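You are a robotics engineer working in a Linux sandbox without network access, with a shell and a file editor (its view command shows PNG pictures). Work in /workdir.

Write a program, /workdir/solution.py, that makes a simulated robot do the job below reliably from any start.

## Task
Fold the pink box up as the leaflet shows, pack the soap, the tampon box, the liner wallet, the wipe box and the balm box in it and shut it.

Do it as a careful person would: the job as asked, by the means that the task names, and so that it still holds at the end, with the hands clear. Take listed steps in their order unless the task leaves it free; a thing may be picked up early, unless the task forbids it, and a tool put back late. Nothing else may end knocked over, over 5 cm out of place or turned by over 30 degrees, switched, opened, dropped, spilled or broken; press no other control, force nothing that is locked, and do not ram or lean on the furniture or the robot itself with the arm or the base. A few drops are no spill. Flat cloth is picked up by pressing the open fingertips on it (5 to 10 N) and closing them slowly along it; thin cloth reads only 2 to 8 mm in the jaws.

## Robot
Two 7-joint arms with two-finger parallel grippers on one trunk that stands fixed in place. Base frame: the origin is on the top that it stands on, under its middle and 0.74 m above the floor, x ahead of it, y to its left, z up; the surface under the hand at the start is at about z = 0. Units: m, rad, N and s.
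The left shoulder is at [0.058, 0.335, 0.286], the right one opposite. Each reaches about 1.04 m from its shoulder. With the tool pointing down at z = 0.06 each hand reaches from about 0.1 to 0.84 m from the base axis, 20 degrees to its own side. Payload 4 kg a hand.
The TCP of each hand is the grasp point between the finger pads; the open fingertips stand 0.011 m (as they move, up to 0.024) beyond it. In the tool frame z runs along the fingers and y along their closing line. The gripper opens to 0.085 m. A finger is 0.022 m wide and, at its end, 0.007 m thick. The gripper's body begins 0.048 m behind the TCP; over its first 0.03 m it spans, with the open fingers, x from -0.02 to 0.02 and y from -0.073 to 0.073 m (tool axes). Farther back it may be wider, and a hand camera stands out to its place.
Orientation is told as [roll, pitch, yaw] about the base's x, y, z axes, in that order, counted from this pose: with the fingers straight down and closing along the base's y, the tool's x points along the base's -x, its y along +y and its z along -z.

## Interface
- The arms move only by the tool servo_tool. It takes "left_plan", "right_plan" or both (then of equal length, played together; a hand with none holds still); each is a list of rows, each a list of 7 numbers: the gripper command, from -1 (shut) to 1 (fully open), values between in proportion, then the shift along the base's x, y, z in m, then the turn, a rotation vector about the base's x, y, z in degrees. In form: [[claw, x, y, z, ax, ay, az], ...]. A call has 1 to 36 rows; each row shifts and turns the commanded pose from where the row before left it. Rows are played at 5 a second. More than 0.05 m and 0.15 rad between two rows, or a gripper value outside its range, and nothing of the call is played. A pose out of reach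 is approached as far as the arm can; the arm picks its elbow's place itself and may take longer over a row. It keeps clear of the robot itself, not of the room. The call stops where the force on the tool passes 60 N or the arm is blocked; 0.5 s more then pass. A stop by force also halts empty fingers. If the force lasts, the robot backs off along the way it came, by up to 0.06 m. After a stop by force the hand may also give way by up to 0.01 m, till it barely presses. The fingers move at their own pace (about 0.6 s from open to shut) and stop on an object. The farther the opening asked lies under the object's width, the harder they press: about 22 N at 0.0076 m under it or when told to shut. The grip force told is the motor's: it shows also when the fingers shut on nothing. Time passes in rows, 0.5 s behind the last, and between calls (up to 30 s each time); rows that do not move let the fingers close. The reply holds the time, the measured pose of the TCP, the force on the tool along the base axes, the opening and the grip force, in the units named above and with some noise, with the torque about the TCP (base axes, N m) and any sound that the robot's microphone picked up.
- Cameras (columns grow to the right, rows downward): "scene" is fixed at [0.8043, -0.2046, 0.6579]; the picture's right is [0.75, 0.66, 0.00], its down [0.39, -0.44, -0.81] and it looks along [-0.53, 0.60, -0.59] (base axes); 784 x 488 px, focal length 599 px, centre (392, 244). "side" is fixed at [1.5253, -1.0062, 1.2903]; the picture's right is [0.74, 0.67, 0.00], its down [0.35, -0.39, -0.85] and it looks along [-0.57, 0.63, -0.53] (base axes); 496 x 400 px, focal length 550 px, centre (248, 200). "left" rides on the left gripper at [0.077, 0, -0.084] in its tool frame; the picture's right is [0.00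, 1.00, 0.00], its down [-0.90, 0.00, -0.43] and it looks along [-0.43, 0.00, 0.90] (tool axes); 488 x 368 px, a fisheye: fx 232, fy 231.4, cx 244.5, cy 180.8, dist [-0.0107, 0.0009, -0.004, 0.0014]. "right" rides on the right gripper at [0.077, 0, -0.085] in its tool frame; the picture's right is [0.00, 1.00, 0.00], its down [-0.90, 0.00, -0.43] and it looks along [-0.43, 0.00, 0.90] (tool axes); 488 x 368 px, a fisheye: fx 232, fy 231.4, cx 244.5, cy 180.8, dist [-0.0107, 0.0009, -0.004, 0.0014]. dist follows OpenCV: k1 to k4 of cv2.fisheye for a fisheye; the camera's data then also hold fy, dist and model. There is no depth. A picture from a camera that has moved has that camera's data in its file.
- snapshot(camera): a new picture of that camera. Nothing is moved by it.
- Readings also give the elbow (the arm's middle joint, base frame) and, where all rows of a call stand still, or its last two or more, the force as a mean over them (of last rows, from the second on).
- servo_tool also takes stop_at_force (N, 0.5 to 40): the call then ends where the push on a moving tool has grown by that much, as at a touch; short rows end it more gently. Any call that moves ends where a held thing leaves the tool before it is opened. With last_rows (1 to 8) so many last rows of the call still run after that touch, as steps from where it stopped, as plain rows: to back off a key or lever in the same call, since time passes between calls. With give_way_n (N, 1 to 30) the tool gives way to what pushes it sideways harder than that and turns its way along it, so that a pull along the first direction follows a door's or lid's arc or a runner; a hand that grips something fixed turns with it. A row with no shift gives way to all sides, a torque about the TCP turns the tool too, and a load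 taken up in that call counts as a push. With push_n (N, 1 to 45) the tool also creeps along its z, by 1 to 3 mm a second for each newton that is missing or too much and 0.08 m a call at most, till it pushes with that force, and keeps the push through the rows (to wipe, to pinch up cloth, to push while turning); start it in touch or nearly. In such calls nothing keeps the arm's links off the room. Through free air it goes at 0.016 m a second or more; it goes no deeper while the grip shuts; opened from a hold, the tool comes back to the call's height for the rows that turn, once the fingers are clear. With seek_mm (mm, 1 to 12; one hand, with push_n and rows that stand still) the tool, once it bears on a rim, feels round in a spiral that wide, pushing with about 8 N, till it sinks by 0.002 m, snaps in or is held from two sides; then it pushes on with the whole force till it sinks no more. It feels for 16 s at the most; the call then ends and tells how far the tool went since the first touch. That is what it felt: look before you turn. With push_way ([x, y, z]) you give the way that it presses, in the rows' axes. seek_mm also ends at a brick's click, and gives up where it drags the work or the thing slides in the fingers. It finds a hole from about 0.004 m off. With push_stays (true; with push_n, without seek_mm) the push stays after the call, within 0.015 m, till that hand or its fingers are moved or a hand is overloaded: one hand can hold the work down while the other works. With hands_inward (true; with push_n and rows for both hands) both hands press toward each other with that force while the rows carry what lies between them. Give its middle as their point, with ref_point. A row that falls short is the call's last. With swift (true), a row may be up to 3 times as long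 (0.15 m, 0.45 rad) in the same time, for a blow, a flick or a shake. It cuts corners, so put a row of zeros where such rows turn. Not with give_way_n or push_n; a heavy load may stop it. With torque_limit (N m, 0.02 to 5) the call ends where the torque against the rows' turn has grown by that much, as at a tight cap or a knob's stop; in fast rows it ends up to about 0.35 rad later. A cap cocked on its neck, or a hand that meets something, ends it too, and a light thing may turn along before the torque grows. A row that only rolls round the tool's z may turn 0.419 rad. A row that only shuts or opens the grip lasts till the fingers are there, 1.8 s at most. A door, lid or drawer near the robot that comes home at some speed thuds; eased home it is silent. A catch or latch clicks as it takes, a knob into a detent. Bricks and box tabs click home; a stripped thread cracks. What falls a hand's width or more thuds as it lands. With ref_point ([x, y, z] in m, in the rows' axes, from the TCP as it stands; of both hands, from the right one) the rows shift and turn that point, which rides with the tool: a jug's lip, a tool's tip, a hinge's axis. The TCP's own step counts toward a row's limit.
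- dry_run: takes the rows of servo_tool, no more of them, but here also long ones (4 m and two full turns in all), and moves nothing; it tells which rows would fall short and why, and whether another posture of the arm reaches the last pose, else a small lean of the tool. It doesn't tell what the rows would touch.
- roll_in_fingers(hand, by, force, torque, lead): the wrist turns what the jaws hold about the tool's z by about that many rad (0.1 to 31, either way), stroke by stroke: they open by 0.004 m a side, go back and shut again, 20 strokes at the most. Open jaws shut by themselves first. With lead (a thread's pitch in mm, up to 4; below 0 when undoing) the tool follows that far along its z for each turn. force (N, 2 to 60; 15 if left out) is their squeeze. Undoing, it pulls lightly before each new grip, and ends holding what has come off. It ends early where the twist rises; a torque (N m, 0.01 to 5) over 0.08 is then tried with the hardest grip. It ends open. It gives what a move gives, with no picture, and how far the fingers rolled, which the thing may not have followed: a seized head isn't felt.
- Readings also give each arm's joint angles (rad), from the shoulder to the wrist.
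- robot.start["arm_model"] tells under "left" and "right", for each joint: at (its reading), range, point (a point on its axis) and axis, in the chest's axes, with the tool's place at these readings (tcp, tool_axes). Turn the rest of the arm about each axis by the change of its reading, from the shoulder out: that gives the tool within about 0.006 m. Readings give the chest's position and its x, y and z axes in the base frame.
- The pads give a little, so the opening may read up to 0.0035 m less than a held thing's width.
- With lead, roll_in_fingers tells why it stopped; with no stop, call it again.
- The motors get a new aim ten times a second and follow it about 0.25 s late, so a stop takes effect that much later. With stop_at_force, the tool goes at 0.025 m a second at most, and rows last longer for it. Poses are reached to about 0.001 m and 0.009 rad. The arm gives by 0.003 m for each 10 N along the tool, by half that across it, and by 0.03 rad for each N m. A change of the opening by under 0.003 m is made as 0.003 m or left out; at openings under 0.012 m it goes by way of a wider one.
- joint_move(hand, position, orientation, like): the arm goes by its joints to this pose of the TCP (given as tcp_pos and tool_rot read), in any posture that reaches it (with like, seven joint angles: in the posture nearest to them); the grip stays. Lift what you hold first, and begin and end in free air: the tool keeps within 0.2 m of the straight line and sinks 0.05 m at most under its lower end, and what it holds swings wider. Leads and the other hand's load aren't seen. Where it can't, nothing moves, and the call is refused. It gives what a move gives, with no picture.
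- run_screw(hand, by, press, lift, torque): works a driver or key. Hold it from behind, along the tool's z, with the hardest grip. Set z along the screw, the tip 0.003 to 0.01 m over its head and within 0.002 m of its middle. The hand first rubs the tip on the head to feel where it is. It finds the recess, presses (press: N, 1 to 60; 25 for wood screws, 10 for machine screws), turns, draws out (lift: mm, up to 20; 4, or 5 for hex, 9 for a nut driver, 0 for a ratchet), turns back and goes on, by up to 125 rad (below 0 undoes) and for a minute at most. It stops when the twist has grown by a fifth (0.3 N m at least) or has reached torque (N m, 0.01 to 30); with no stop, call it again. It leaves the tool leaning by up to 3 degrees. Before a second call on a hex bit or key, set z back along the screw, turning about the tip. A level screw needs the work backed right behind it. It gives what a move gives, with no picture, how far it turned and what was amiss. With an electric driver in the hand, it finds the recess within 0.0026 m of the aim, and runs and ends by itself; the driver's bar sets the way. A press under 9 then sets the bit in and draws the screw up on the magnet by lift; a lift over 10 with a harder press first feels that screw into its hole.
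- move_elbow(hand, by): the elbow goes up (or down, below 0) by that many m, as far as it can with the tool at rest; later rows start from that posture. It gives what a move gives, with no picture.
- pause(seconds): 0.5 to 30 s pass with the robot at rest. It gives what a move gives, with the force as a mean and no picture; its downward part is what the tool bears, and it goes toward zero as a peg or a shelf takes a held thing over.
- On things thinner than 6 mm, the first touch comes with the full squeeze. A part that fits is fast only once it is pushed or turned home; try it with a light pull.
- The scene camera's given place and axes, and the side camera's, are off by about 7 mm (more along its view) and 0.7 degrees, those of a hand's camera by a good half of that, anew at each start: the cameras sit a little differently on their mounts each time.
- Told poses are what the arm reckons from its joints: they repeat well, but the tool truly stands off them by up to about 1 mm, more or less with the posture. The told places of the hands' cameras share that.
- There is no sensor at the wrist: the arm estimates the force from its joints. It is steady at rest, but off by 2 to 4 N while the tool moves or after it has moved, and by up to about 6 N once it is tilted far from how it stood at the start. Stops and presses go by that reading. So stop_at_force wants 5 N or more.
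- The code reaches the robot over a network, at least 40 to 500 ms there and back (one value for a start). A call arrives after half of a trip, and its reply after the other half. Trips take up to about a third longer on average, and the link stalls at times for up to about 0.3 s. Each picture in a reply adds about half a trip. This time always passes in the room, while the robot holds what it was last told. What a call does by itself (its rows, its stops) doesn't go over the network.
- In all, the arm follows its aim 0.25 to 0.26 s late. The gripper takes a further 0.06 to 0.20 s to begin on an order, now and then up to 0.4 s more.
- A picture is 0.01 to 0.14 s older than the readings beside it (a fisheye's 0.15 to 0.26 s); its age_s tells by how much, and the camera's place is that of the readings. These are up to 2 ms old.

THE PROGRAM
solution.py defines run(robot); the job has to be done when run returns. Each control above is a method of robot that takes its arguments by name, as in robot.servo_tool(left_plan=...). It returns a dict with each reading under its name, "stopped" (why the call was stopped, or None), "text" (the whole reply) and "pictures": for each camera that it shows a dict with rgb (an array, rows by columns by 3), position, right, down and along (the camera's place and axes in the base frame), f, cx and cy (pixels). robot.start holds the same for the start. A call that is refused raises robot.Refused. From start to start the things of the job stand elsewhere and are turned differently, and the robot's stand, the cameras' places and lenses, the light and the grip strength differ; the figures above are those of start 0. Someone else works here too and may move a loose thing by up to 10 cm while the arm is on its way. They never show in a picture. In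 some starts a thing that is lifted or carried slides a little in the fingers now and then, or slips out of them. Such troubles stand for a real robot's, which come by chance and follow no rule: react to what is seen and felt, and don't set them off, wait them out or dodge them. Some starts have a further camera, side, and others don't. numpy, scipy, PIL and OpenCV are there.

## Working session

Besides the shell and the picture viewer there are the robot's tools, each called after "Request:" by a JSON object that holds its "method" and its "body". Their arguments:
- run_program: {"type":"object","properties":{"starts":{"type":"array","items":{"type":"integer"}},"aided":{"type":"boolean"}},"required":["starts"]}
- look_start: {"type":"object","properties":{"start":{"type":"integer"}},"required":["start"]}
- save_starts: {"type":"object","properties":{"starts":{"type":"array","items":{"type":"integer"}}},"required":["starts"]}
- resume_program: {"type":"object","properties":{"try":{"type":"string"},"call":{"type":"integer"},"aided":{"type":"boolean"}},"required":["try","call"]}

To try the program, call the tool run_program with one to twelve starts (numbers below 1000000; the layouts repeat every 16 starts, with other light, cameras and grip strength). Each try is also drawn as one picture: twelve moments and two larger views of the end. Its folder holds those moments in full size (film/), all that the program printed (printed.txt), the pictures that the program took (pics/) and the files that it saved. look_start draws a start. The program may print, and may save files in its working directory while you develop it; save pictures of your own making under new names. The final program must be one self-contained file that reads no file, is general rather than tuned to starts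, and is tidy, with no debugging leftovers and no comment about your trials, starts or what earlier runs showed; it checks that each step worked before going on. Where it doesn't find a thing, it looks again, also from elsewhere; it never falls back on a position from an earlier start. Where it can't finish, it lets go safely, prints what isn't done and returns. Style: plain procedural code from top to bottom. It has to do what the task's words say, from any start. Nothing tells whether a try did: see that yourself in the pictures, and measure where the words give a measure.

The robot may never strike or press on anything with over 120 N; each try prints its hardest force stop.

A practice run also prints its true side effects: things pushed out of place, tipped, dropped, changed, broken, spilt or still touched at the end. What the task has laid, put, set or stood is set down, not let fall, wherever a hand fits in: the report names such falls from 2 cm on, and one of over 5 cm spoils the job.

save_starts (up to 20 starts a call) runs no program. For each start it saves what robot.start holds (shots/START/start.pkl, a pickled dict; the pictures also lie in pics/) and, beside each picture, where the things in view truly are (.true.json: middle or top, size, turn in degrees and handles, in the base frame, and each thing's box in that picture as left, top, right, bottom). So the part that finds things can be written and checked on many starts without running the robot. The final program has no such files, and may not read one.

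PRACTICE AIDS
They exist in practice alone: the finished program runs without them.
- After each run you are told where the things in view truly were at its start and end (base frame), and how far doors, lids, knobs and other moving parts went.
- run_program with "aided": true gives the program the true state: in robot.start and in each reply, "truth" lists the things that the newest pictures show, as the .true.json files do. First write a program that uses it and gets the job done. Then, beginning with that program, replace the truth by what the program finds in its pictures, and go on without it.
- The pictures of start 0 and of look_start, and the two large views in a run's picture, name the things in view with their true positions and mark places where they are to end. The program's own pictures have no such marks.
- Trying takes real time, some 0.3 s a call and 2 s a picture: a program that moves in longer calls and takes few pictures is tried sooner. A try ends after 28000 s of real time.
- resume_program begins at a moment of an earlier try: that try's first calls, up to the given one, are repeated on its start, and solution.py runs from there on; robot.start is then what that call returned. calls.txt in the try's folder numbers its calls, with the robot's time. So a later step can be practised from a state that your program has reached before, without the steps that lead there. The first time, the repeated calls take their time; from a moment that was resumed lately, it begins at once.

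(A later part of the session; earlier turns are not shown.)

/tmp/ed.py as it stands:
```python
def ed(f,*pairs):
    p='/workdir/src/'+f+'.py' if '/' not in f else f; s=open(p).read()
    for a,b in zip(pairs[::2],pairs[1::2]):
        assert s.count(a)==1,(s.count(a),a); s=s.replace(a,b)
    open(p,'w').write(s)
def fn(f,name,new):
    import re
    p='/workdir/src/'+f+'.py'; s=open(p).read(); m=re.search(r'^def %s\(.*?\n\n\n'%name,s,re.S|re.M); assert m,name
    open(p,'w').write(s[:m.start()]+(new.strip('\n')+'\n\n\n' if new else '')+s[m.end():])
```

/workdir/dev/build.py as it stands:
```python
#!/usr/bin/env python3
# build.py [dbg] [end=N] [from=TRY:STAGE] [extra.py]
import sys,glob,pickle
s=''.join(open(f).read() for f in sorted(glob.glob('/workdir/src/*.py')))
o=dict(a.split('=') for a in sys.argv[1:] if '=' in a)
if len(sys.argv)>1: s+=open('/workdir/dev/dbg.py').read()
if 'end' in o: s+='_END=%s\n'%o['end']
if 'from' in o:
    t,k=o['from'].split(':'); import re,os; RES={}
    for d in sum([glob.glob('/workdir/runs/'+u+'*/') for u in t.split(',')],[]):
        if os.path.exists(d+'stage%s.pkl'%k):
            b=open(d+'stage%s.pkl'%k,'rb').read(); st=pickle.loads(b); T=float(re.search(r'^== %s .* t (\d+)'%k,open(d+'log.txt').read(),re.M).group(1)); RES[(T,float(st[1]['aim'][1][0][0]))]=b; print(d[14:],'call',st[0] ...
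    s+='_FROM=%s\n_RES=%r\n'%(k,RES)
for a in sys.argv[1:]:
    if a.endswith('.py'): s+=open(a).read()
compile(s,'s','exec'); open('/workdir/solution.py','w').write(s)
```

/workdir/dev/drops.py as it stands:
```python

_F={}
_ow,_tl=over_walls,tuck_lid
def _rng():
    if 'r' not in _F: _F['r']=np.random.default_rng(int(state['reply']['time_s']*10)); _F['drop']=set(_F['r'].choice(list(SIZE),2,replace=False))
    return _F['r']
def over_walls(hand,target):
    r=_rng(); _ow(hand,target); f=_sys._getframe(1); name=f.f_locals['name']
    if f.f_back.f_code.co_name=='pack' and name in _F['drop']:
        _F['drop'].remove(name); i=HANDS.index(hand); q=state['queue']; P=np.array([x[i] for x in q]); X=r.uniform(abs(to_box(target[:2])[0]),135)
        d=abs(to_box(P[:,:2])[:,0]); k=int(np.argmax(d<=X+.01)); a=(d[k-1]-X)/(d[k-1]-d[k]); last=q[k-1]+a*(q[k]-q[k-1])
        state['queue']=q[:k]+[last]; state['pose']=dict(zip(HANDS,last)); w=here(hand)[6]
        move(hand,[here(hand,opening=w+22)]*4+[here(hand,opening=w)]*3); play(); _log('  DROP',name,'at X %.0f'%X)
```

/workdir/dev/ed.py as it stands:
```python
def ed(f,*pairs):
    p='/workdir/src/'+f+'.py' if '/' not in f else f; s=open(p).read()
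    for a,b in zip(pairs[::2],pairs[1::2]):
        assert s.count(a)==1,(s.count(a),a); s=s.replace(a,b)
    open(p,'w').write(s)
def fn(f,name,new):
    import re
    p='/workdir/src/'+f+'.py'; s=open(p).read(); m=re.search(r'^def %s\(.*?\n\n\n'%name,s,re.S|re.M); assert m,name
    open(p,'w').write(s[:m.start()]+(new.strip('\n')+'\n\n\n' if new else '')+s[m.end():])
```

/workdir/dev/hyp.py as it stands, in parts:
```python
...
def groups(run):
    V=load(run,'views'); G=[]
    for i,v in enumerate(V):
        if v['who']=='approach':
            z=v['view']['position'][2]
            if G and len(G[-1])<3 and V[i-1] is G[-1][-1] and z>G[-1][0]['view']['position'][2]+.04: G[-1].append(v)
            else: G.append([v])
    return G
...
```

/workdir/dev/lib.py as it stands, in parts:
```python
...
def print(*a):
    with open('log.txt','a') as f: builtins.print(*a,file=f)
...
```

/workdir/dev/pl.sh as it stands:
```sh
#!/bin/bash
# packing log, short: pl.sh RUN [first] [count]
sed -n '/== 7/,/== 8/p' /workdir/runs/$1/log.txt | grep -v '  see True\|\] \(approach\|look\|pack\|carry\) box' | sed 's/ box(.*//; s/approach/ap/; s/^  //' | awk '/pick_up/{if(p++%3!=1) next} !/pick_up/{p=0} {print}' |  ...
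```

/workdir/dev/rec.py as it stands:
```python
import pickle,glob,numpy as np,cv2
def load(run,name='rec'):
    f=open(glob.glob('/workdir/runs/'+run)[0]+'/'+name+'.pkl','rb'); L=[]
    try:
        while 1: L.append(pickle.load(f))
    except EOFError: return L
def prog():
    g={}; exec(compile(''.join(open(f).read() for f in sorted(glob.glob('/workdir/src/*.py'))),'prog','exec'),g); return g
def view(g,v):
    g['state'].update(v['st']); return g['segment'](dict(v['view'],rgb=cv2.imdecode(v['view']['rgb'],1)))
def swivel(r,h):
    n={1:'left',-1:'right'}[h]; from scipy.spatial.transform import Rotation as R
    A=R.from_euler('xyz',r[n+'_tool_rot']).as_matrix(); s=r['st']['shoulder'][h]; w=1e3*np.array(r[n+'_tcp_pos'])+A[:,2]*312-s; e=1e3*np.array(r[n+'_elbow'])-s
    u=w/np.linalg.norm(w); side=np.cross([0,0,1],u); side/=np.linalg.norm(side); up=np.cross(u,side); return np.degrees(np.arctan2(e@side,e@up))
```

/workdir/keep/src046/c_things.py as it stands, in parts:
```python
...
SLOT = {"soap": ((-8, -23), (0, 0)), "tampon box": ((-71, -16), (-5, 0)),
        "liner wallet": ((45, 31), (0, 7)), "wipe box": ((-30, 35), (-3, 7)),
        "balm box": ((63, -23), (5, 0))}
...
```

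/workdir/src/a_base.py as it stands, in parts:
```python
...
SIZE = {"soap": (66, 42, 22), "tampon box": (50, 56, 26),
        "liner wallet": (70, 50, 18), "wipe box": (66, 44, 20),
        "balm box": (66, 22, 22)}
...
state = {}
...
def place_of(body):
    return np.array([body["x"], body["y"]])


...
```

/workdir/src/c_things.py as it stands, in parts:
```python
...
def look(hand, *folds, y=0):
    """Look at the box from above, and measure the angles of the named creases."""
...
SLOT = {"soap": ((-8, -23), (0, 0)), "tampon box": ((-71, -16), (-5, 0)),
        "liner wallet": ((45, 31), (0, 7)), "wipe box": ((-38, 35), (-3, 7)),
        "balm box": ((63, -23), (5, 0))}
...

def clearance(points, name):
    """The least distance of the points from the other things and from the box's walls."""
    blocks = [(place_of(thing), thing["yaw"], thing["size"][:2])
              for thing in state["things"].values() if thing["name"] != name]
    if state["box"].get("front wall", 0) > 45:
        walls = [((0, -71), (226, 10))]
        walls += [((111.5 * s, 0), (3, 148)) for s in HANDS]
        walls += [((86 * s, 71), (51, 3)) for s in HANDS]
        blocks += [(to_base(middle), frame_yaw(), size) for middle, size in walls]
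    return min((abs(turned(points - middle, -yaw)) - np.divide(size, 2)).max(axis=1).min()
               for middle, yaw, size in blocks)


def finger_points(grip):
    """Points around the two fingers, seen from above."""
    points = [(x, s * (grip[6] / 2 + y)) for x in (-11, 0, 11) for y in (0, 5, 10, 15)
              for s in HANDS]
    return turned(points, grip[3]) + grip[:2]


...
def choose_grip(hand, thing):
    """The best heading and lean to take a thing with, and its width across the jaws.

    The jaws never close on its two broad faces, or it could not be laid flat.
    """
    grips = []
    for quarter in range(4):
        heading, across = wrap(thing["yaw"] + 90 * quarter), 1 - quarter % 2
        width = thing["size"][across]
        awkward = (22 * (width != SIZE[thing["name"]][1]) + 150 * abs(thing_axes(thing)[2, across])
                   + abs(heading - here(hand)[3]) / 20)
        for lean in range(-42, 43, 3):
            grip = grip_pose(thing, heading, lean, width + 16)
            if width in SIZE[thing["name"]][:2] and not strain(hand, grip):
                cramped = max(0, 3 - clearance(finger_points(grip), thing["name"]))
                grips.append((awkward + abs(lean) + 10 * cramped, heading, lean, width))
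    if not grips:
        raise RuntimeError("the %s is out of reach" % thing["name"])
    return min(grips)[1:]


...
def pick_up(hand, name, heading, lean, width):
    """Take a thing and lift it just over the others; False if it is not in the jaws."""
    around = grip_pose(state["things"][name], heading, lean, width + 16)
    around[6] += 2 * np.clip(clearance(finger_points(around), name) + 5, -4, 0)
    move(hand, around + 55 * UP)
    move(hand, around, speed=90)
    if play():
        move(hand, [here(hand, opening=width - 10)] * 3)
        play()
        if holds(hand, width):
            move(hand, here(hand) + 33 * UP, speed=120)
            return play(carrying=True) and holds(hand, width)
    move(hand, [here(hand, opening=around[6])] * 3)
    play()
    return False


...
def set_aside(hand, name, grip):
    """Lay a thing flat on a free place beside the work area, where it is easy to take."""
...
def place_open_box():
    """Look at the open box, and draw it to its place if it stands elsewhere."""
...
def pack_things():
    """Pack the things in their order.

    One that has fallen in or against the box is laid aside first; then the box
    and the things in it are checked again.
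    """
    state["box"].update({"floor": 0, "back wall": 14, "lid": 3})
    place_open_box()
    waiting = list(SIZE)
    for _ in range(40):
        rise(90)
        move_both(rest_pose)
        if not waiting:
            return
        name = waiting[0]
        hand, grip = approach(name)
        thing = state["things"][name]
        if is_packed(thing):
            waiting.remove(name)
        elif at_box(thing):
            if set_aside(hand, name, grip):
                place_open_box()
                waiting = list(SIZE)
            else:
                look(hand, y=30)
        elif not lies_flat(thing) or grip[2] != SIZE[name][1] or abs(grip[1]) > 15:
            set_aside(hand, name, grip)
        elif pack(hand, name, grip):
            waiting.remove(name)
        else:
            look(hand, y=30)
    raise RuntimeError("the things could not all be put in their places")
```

```bash
cd /workdir && sed -n '/DROP liner/,/^\[328/p' runs/048_start604/log.txt | grep pick_up | sed 's/ box(.*//' | cut -c1-70 | tr '\n' ';'; echo; dev/pl.sh 048_start604 1 400 | grep -v pick_up | cut -c1-62 | tail -n +71 | grep -v "ap soap" | head -40; python3 - <<'E'
import sys; sys.path.insert(0,'dev')
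from rec import *
from hyp import groups
g=prog(); ims=[]
for G in groups('048_start604'):
    if len(G)==3 and 160<G[0]['n']<330:
        vs=[view(g,v) for v in G]; t=g['find_thing'](vs,'liner wallet',True); T=G[0]['T']['liner wallet']
        print(G[0]['n'],np.round([t[k] for k in('x','y','z','yaw','pitch','roll')]),t['size'],np.round(1e3*np.array(T['centre'])),T.get('tilt'))
        ims.append(vs[0]['rgb'][...,::-1])
cv2.imwrite('pics/m604.png',np.hstack([ims[0],ims[5],ims[-1]]))
E
```

```text
[170|459] pick_up R(-76 40 40|0 -1 1|w85);[171|460] pick_up R(-75 40 41|1 -1 0|w60);[172|462] pick_up R(-76 40 40|1 0 -1|w85);[189|499] pick_up R(-80 40 40|-1 0 0|w85);[190|501] pick_up R(-80 40 40|0 0 -1|w60);[191|502] pick_up R(-80 40 40|0 -2 0|w85);[208|539] pick_up R(-81 40 39|1 0 1|w85);[209|542] pick_up R(-80 41 40|-2 -1 0|w60);[210|543] pick_up R(-80 40 40|0 0 -1|w85);[221|567] pick_up R(-82 42 40|0 -1 1|w85);[222|568] pick_up R(-83 42 39|0 0 -1|w60);[223|570] pick_up R(-82 41 40|0 0 0|w85);[234|592] pick_up R(-87 28 31|0 -1 0|w85);[235|595] pick_up R(-86 29 30|-1 0 0|w60);[236|596] pick_up R(-85 28 31|0 -1 1|w85);[247|620] pick_up R(-85 29 31|1 -1 0|w85);[248|622] pick_up R(-85 28 31|1 0 -1|w60);[249|623] pick_up R(-86 29 31|0 0 0|w85);[266|660] pick_up R(-84 29 31|0 0 0|w85);[267|661] pick_up R(-84 28 31|0 -1 -1|w60);[268|663] pick_up R(-84 28 31|-1 0 0|w85);[279|688] pick_up R(-82 28 31|1 -2 1|w85);[280|690] pick_up R(-83 28 30|0 -1 -1|w60);[281|691] pick_up R(-83 28 31|0 -1 -1|w85);[292|716] pick_up R(-80 29 31|0 -2 1|w85);[293|717] pick_up R(-80 29 30|0 -1 0|w60);[294|719] pick_up R(-80 29 31|-1 0 0|w85);[305|742] pick_up R(-80 29 30|-1 -2 0|w85);[306|744] pick_up R(-80 28 30|0 -1 -1|w60);[307|746] pick_up R(-80 29 30|1 0 0|w85);[324|783] pick_up R(-81 29 32|0 -1 0|w58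);[325|785] pick_up R(-81 28 34|1 -2 0|w49);[326|786] pick_up R(-82 29 67|0 -1 -1|w49);
STOP stopped in row 2 (right hand): the held thing left the to
carry tamp: (402 -75 89) h26 m0.83 err(1 4 -0) z16
ap tamp: (402 -66 180) h26 m0.87 err(1 13 -89) z16
ap tamp: (402 -81 91) h26 m0.81 err(1 -2 2) z16
carry tamp: (397 -75 90) h26 m0.86 err(1 3 -0) z16
ap tamp: (396 -67 181) h26 m0.88 err(0 11 -89) z16
ap tamp: (396 -79 181) h26 m0.83 err(0 -1 -89) z16
carry tamp: (378 -74 91) h26 m0.90 err(2 3 1) z16
ap tamp: (377 -70 90) h26 m0.94 err(1 7 0) z16
ap tamp: (379 -79 91) h26 m0.86 err(3 -2 1) z16
carry tamp: (350 -75 91) h26 m0.85 err(0 3 0) z16
ap tamp: (351 -78 90) h26 m0.88 err(1 0 -1) z16
ap tamp: (352 -78 90) h26 m0.90 err(2 0 -1) z16
[407|962] carry R(-252 -82 46|1 -1 -2|w51)
[408|964] put_down R(-251 -82 19|-1 1 12|w52)
see False m0.98 (324 1 91.0) BW~14 FL~39
[413|976] centre_box L(55 -71 14|-2 0 0|w10) IW=92
[414|982] look WT=88
ap tamp: (398 -19 92) h26 m0.70 err(-1 67 2) z16
ap tamp: (400 -79 175) h26 m0.69 err(1 7 85) z16
ap tamp: (398 -72 -1) h26 m0.88 err(-1 14 89) z16
ap tamp: (402 -87 90) h26 m0.84 err(3 -1 0) z16
carry tamp: (403 -87 180) h56 m0.95 err(4 -1 90) z16
ap tamp: (400 -74 90) h26 m0.88 err(1 12 0) z16
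ap tamp: (403 -87 90) h26 m0.85 err(4 -1 0) z16
carry tamp: (400 -87 1) h56 m0.92 err(4 -1 90) z16
ap tamp: (398 -74 92) h26 m0.89 err(2 12 1) z16
ap tamp: (397 -87 90) h26 m0.83 err(1 -1 -1) z16
STOP stopped in row 2 (right hand): the held thing left the to
carry tamp: (403 -86 1) h50 m0.94 err(6 0 -90) z16
ap tamp: (399 -73 91) h26 m0.87 err(2 13 0) z16
ap tamp: (399 -87 90) h26 m0.83 err(2 -1 -1) z16
STOP stopped in row 2 (right hand): the held thing left the to
carry tamp: (401 -85 1) h50 m0.95 err(6 0 90) z16
ap tamp: (396 -72 91) h26 m0.87 err(1 13 -0) z16
ap tamp: (397 -86 91) h26 m0.83 err(2 -1 -0) z16
STOP stopped in row 2 (right hand): the held thing left the to
carry tamp: (399 -85 181) h50 m0.95 err(6 0 90) z16
ap tamp: (394 -72 92) h26 m0.87 err(1 13 1) z16
ap tamp: (395 -86 91) h26 m0.83 err(2 -1 -0) z16
165 [336. -78.  46.  91.  47. -39.] (70, 50, 18) [334. -77.  44.] 59
178 [337. -73.  46.  85.  48. -40.] (70, 50, 18) [334. -72.  45.] 61
184 [336. -73.  46.  85.  48. -40.] (70, 50, 18) [334. -72.  45.] 61
197 [337. -69.  47.  83.  48. -40.] (70, 50, 18) [334. -68.  45.] 61
203 [336. -69.  45.  85.  48. -41.] (70, 50, 18) [334. -68.  45.] 61
216 [335. -67.  45.  55.  24. -55.] (70, 50, 18) [333. -66.  45.] 61
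229 [357. -58.  36.  89.  45.  -1.] (70, 50, 18) [355. -57.  34.] 45
242 [357. -57.  35.  89.  45.  -0.] (70, 50, 18) [355. -57.  34.] 45
255 [357. -57.  36.  90.  46.  -1.] (70, 50, 18) [355. -56.  34.] 45
261 [357. -57.  36.  90.  46.  -1.] (70, 50, 18) [355. -56.  34.] 45
274 [357. -56.  36.  89.  44.  -1.] (70, 50, 18) [355. -55.  34.] 43
287 [356. -52.  35.  89.  41.  -1.] (70, 50, 18) [354. -51.  33.] 40
300 [356. -49.  35.  89.  41.  -1.] (70, 50, 18) [355. -49.  33.] 40
313 [357. -46.  35.  89.  41.  -1.] (70, 50, 18) [355. -45.  33.] 40
319 [357. -47.  37.  89.  40.  -2.] (70, 50, 18) [355. -45.  33.] 40
```

View /workdir/pics/m604.png

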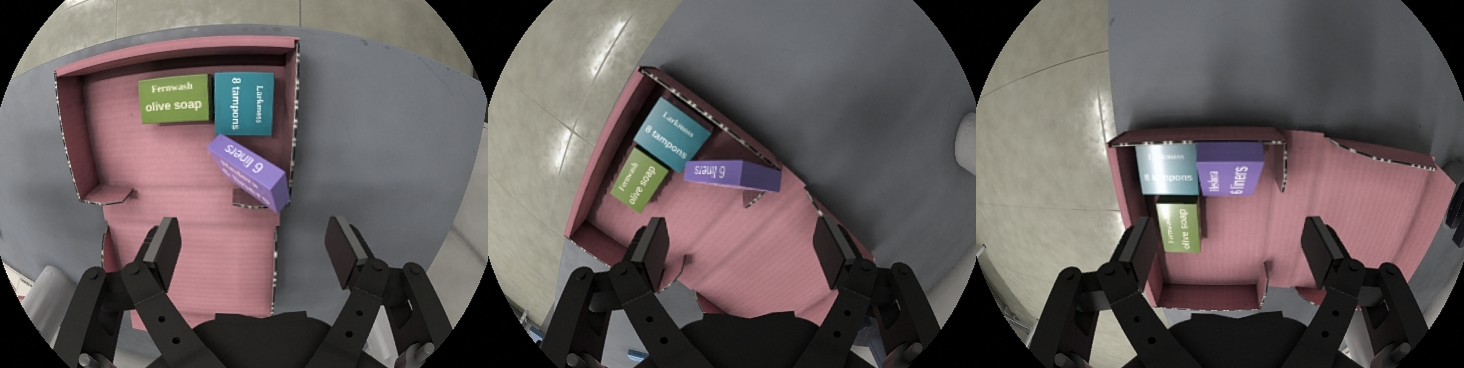

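```bash
cd /workdir && python3 - <<'E'
import sys; sys.path.insert(0,'dev')
from ed import *
ed('c_things','"wipe box": ((-38, 35), (-3, 7))','"wipe box": ((-30, 35), (-3, 7))',
'''def clearance(points, name):
    """The least distance of the points from the other things and from the box's walls."""
    blocks = [(place_of(thing), thing["yaw"], thing["size"][:2])
              for thing in state["things"].values() if thing["name"] != name]''',
'''def clearance(points, name, z=0):
    """The least distance of points at that height from the other things and the box's walls."""
    blocks = [(place_of(thing), thing["yaw"], thing["size"][:2])
              for thing in state["things"].values()
              if thing["name"] != name and thing["z"] + thing["size"][2] / 2 > z]''',
'''clearance(finger_points(grip), thing["name"]))''','''clearance(finger_points(grip), thing["name"], grip[2]))''',
'''clearance(finger_points(around), name) + 5''','''clearance(finger_points(around), name, around[2]) + 5''',
'''    waiting = list(SIZE)
    for _ in range(40):''','''    waiting, disturbed = list(SIZE), False
    for _ in range(50):''',
'''            if set_aside(hand, name, grip):
                place_open_box()
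                waiting = list(SIZE)
            else:
                look(hand, y=30)
''','''            disturbed = True
            if not set_aside(hand, name, grip):
                look(hand, y=30)
        elif disturbed:
            place_open_box()
            waiting, disturbed = list(SIZE), False
''')
E
sed -i 's/list(SIZE),2/list(SIZE)[1:],2/' dev/drops.py; python3 dev/build.py dbg dev/drops.py
```

```text
(no output)
```

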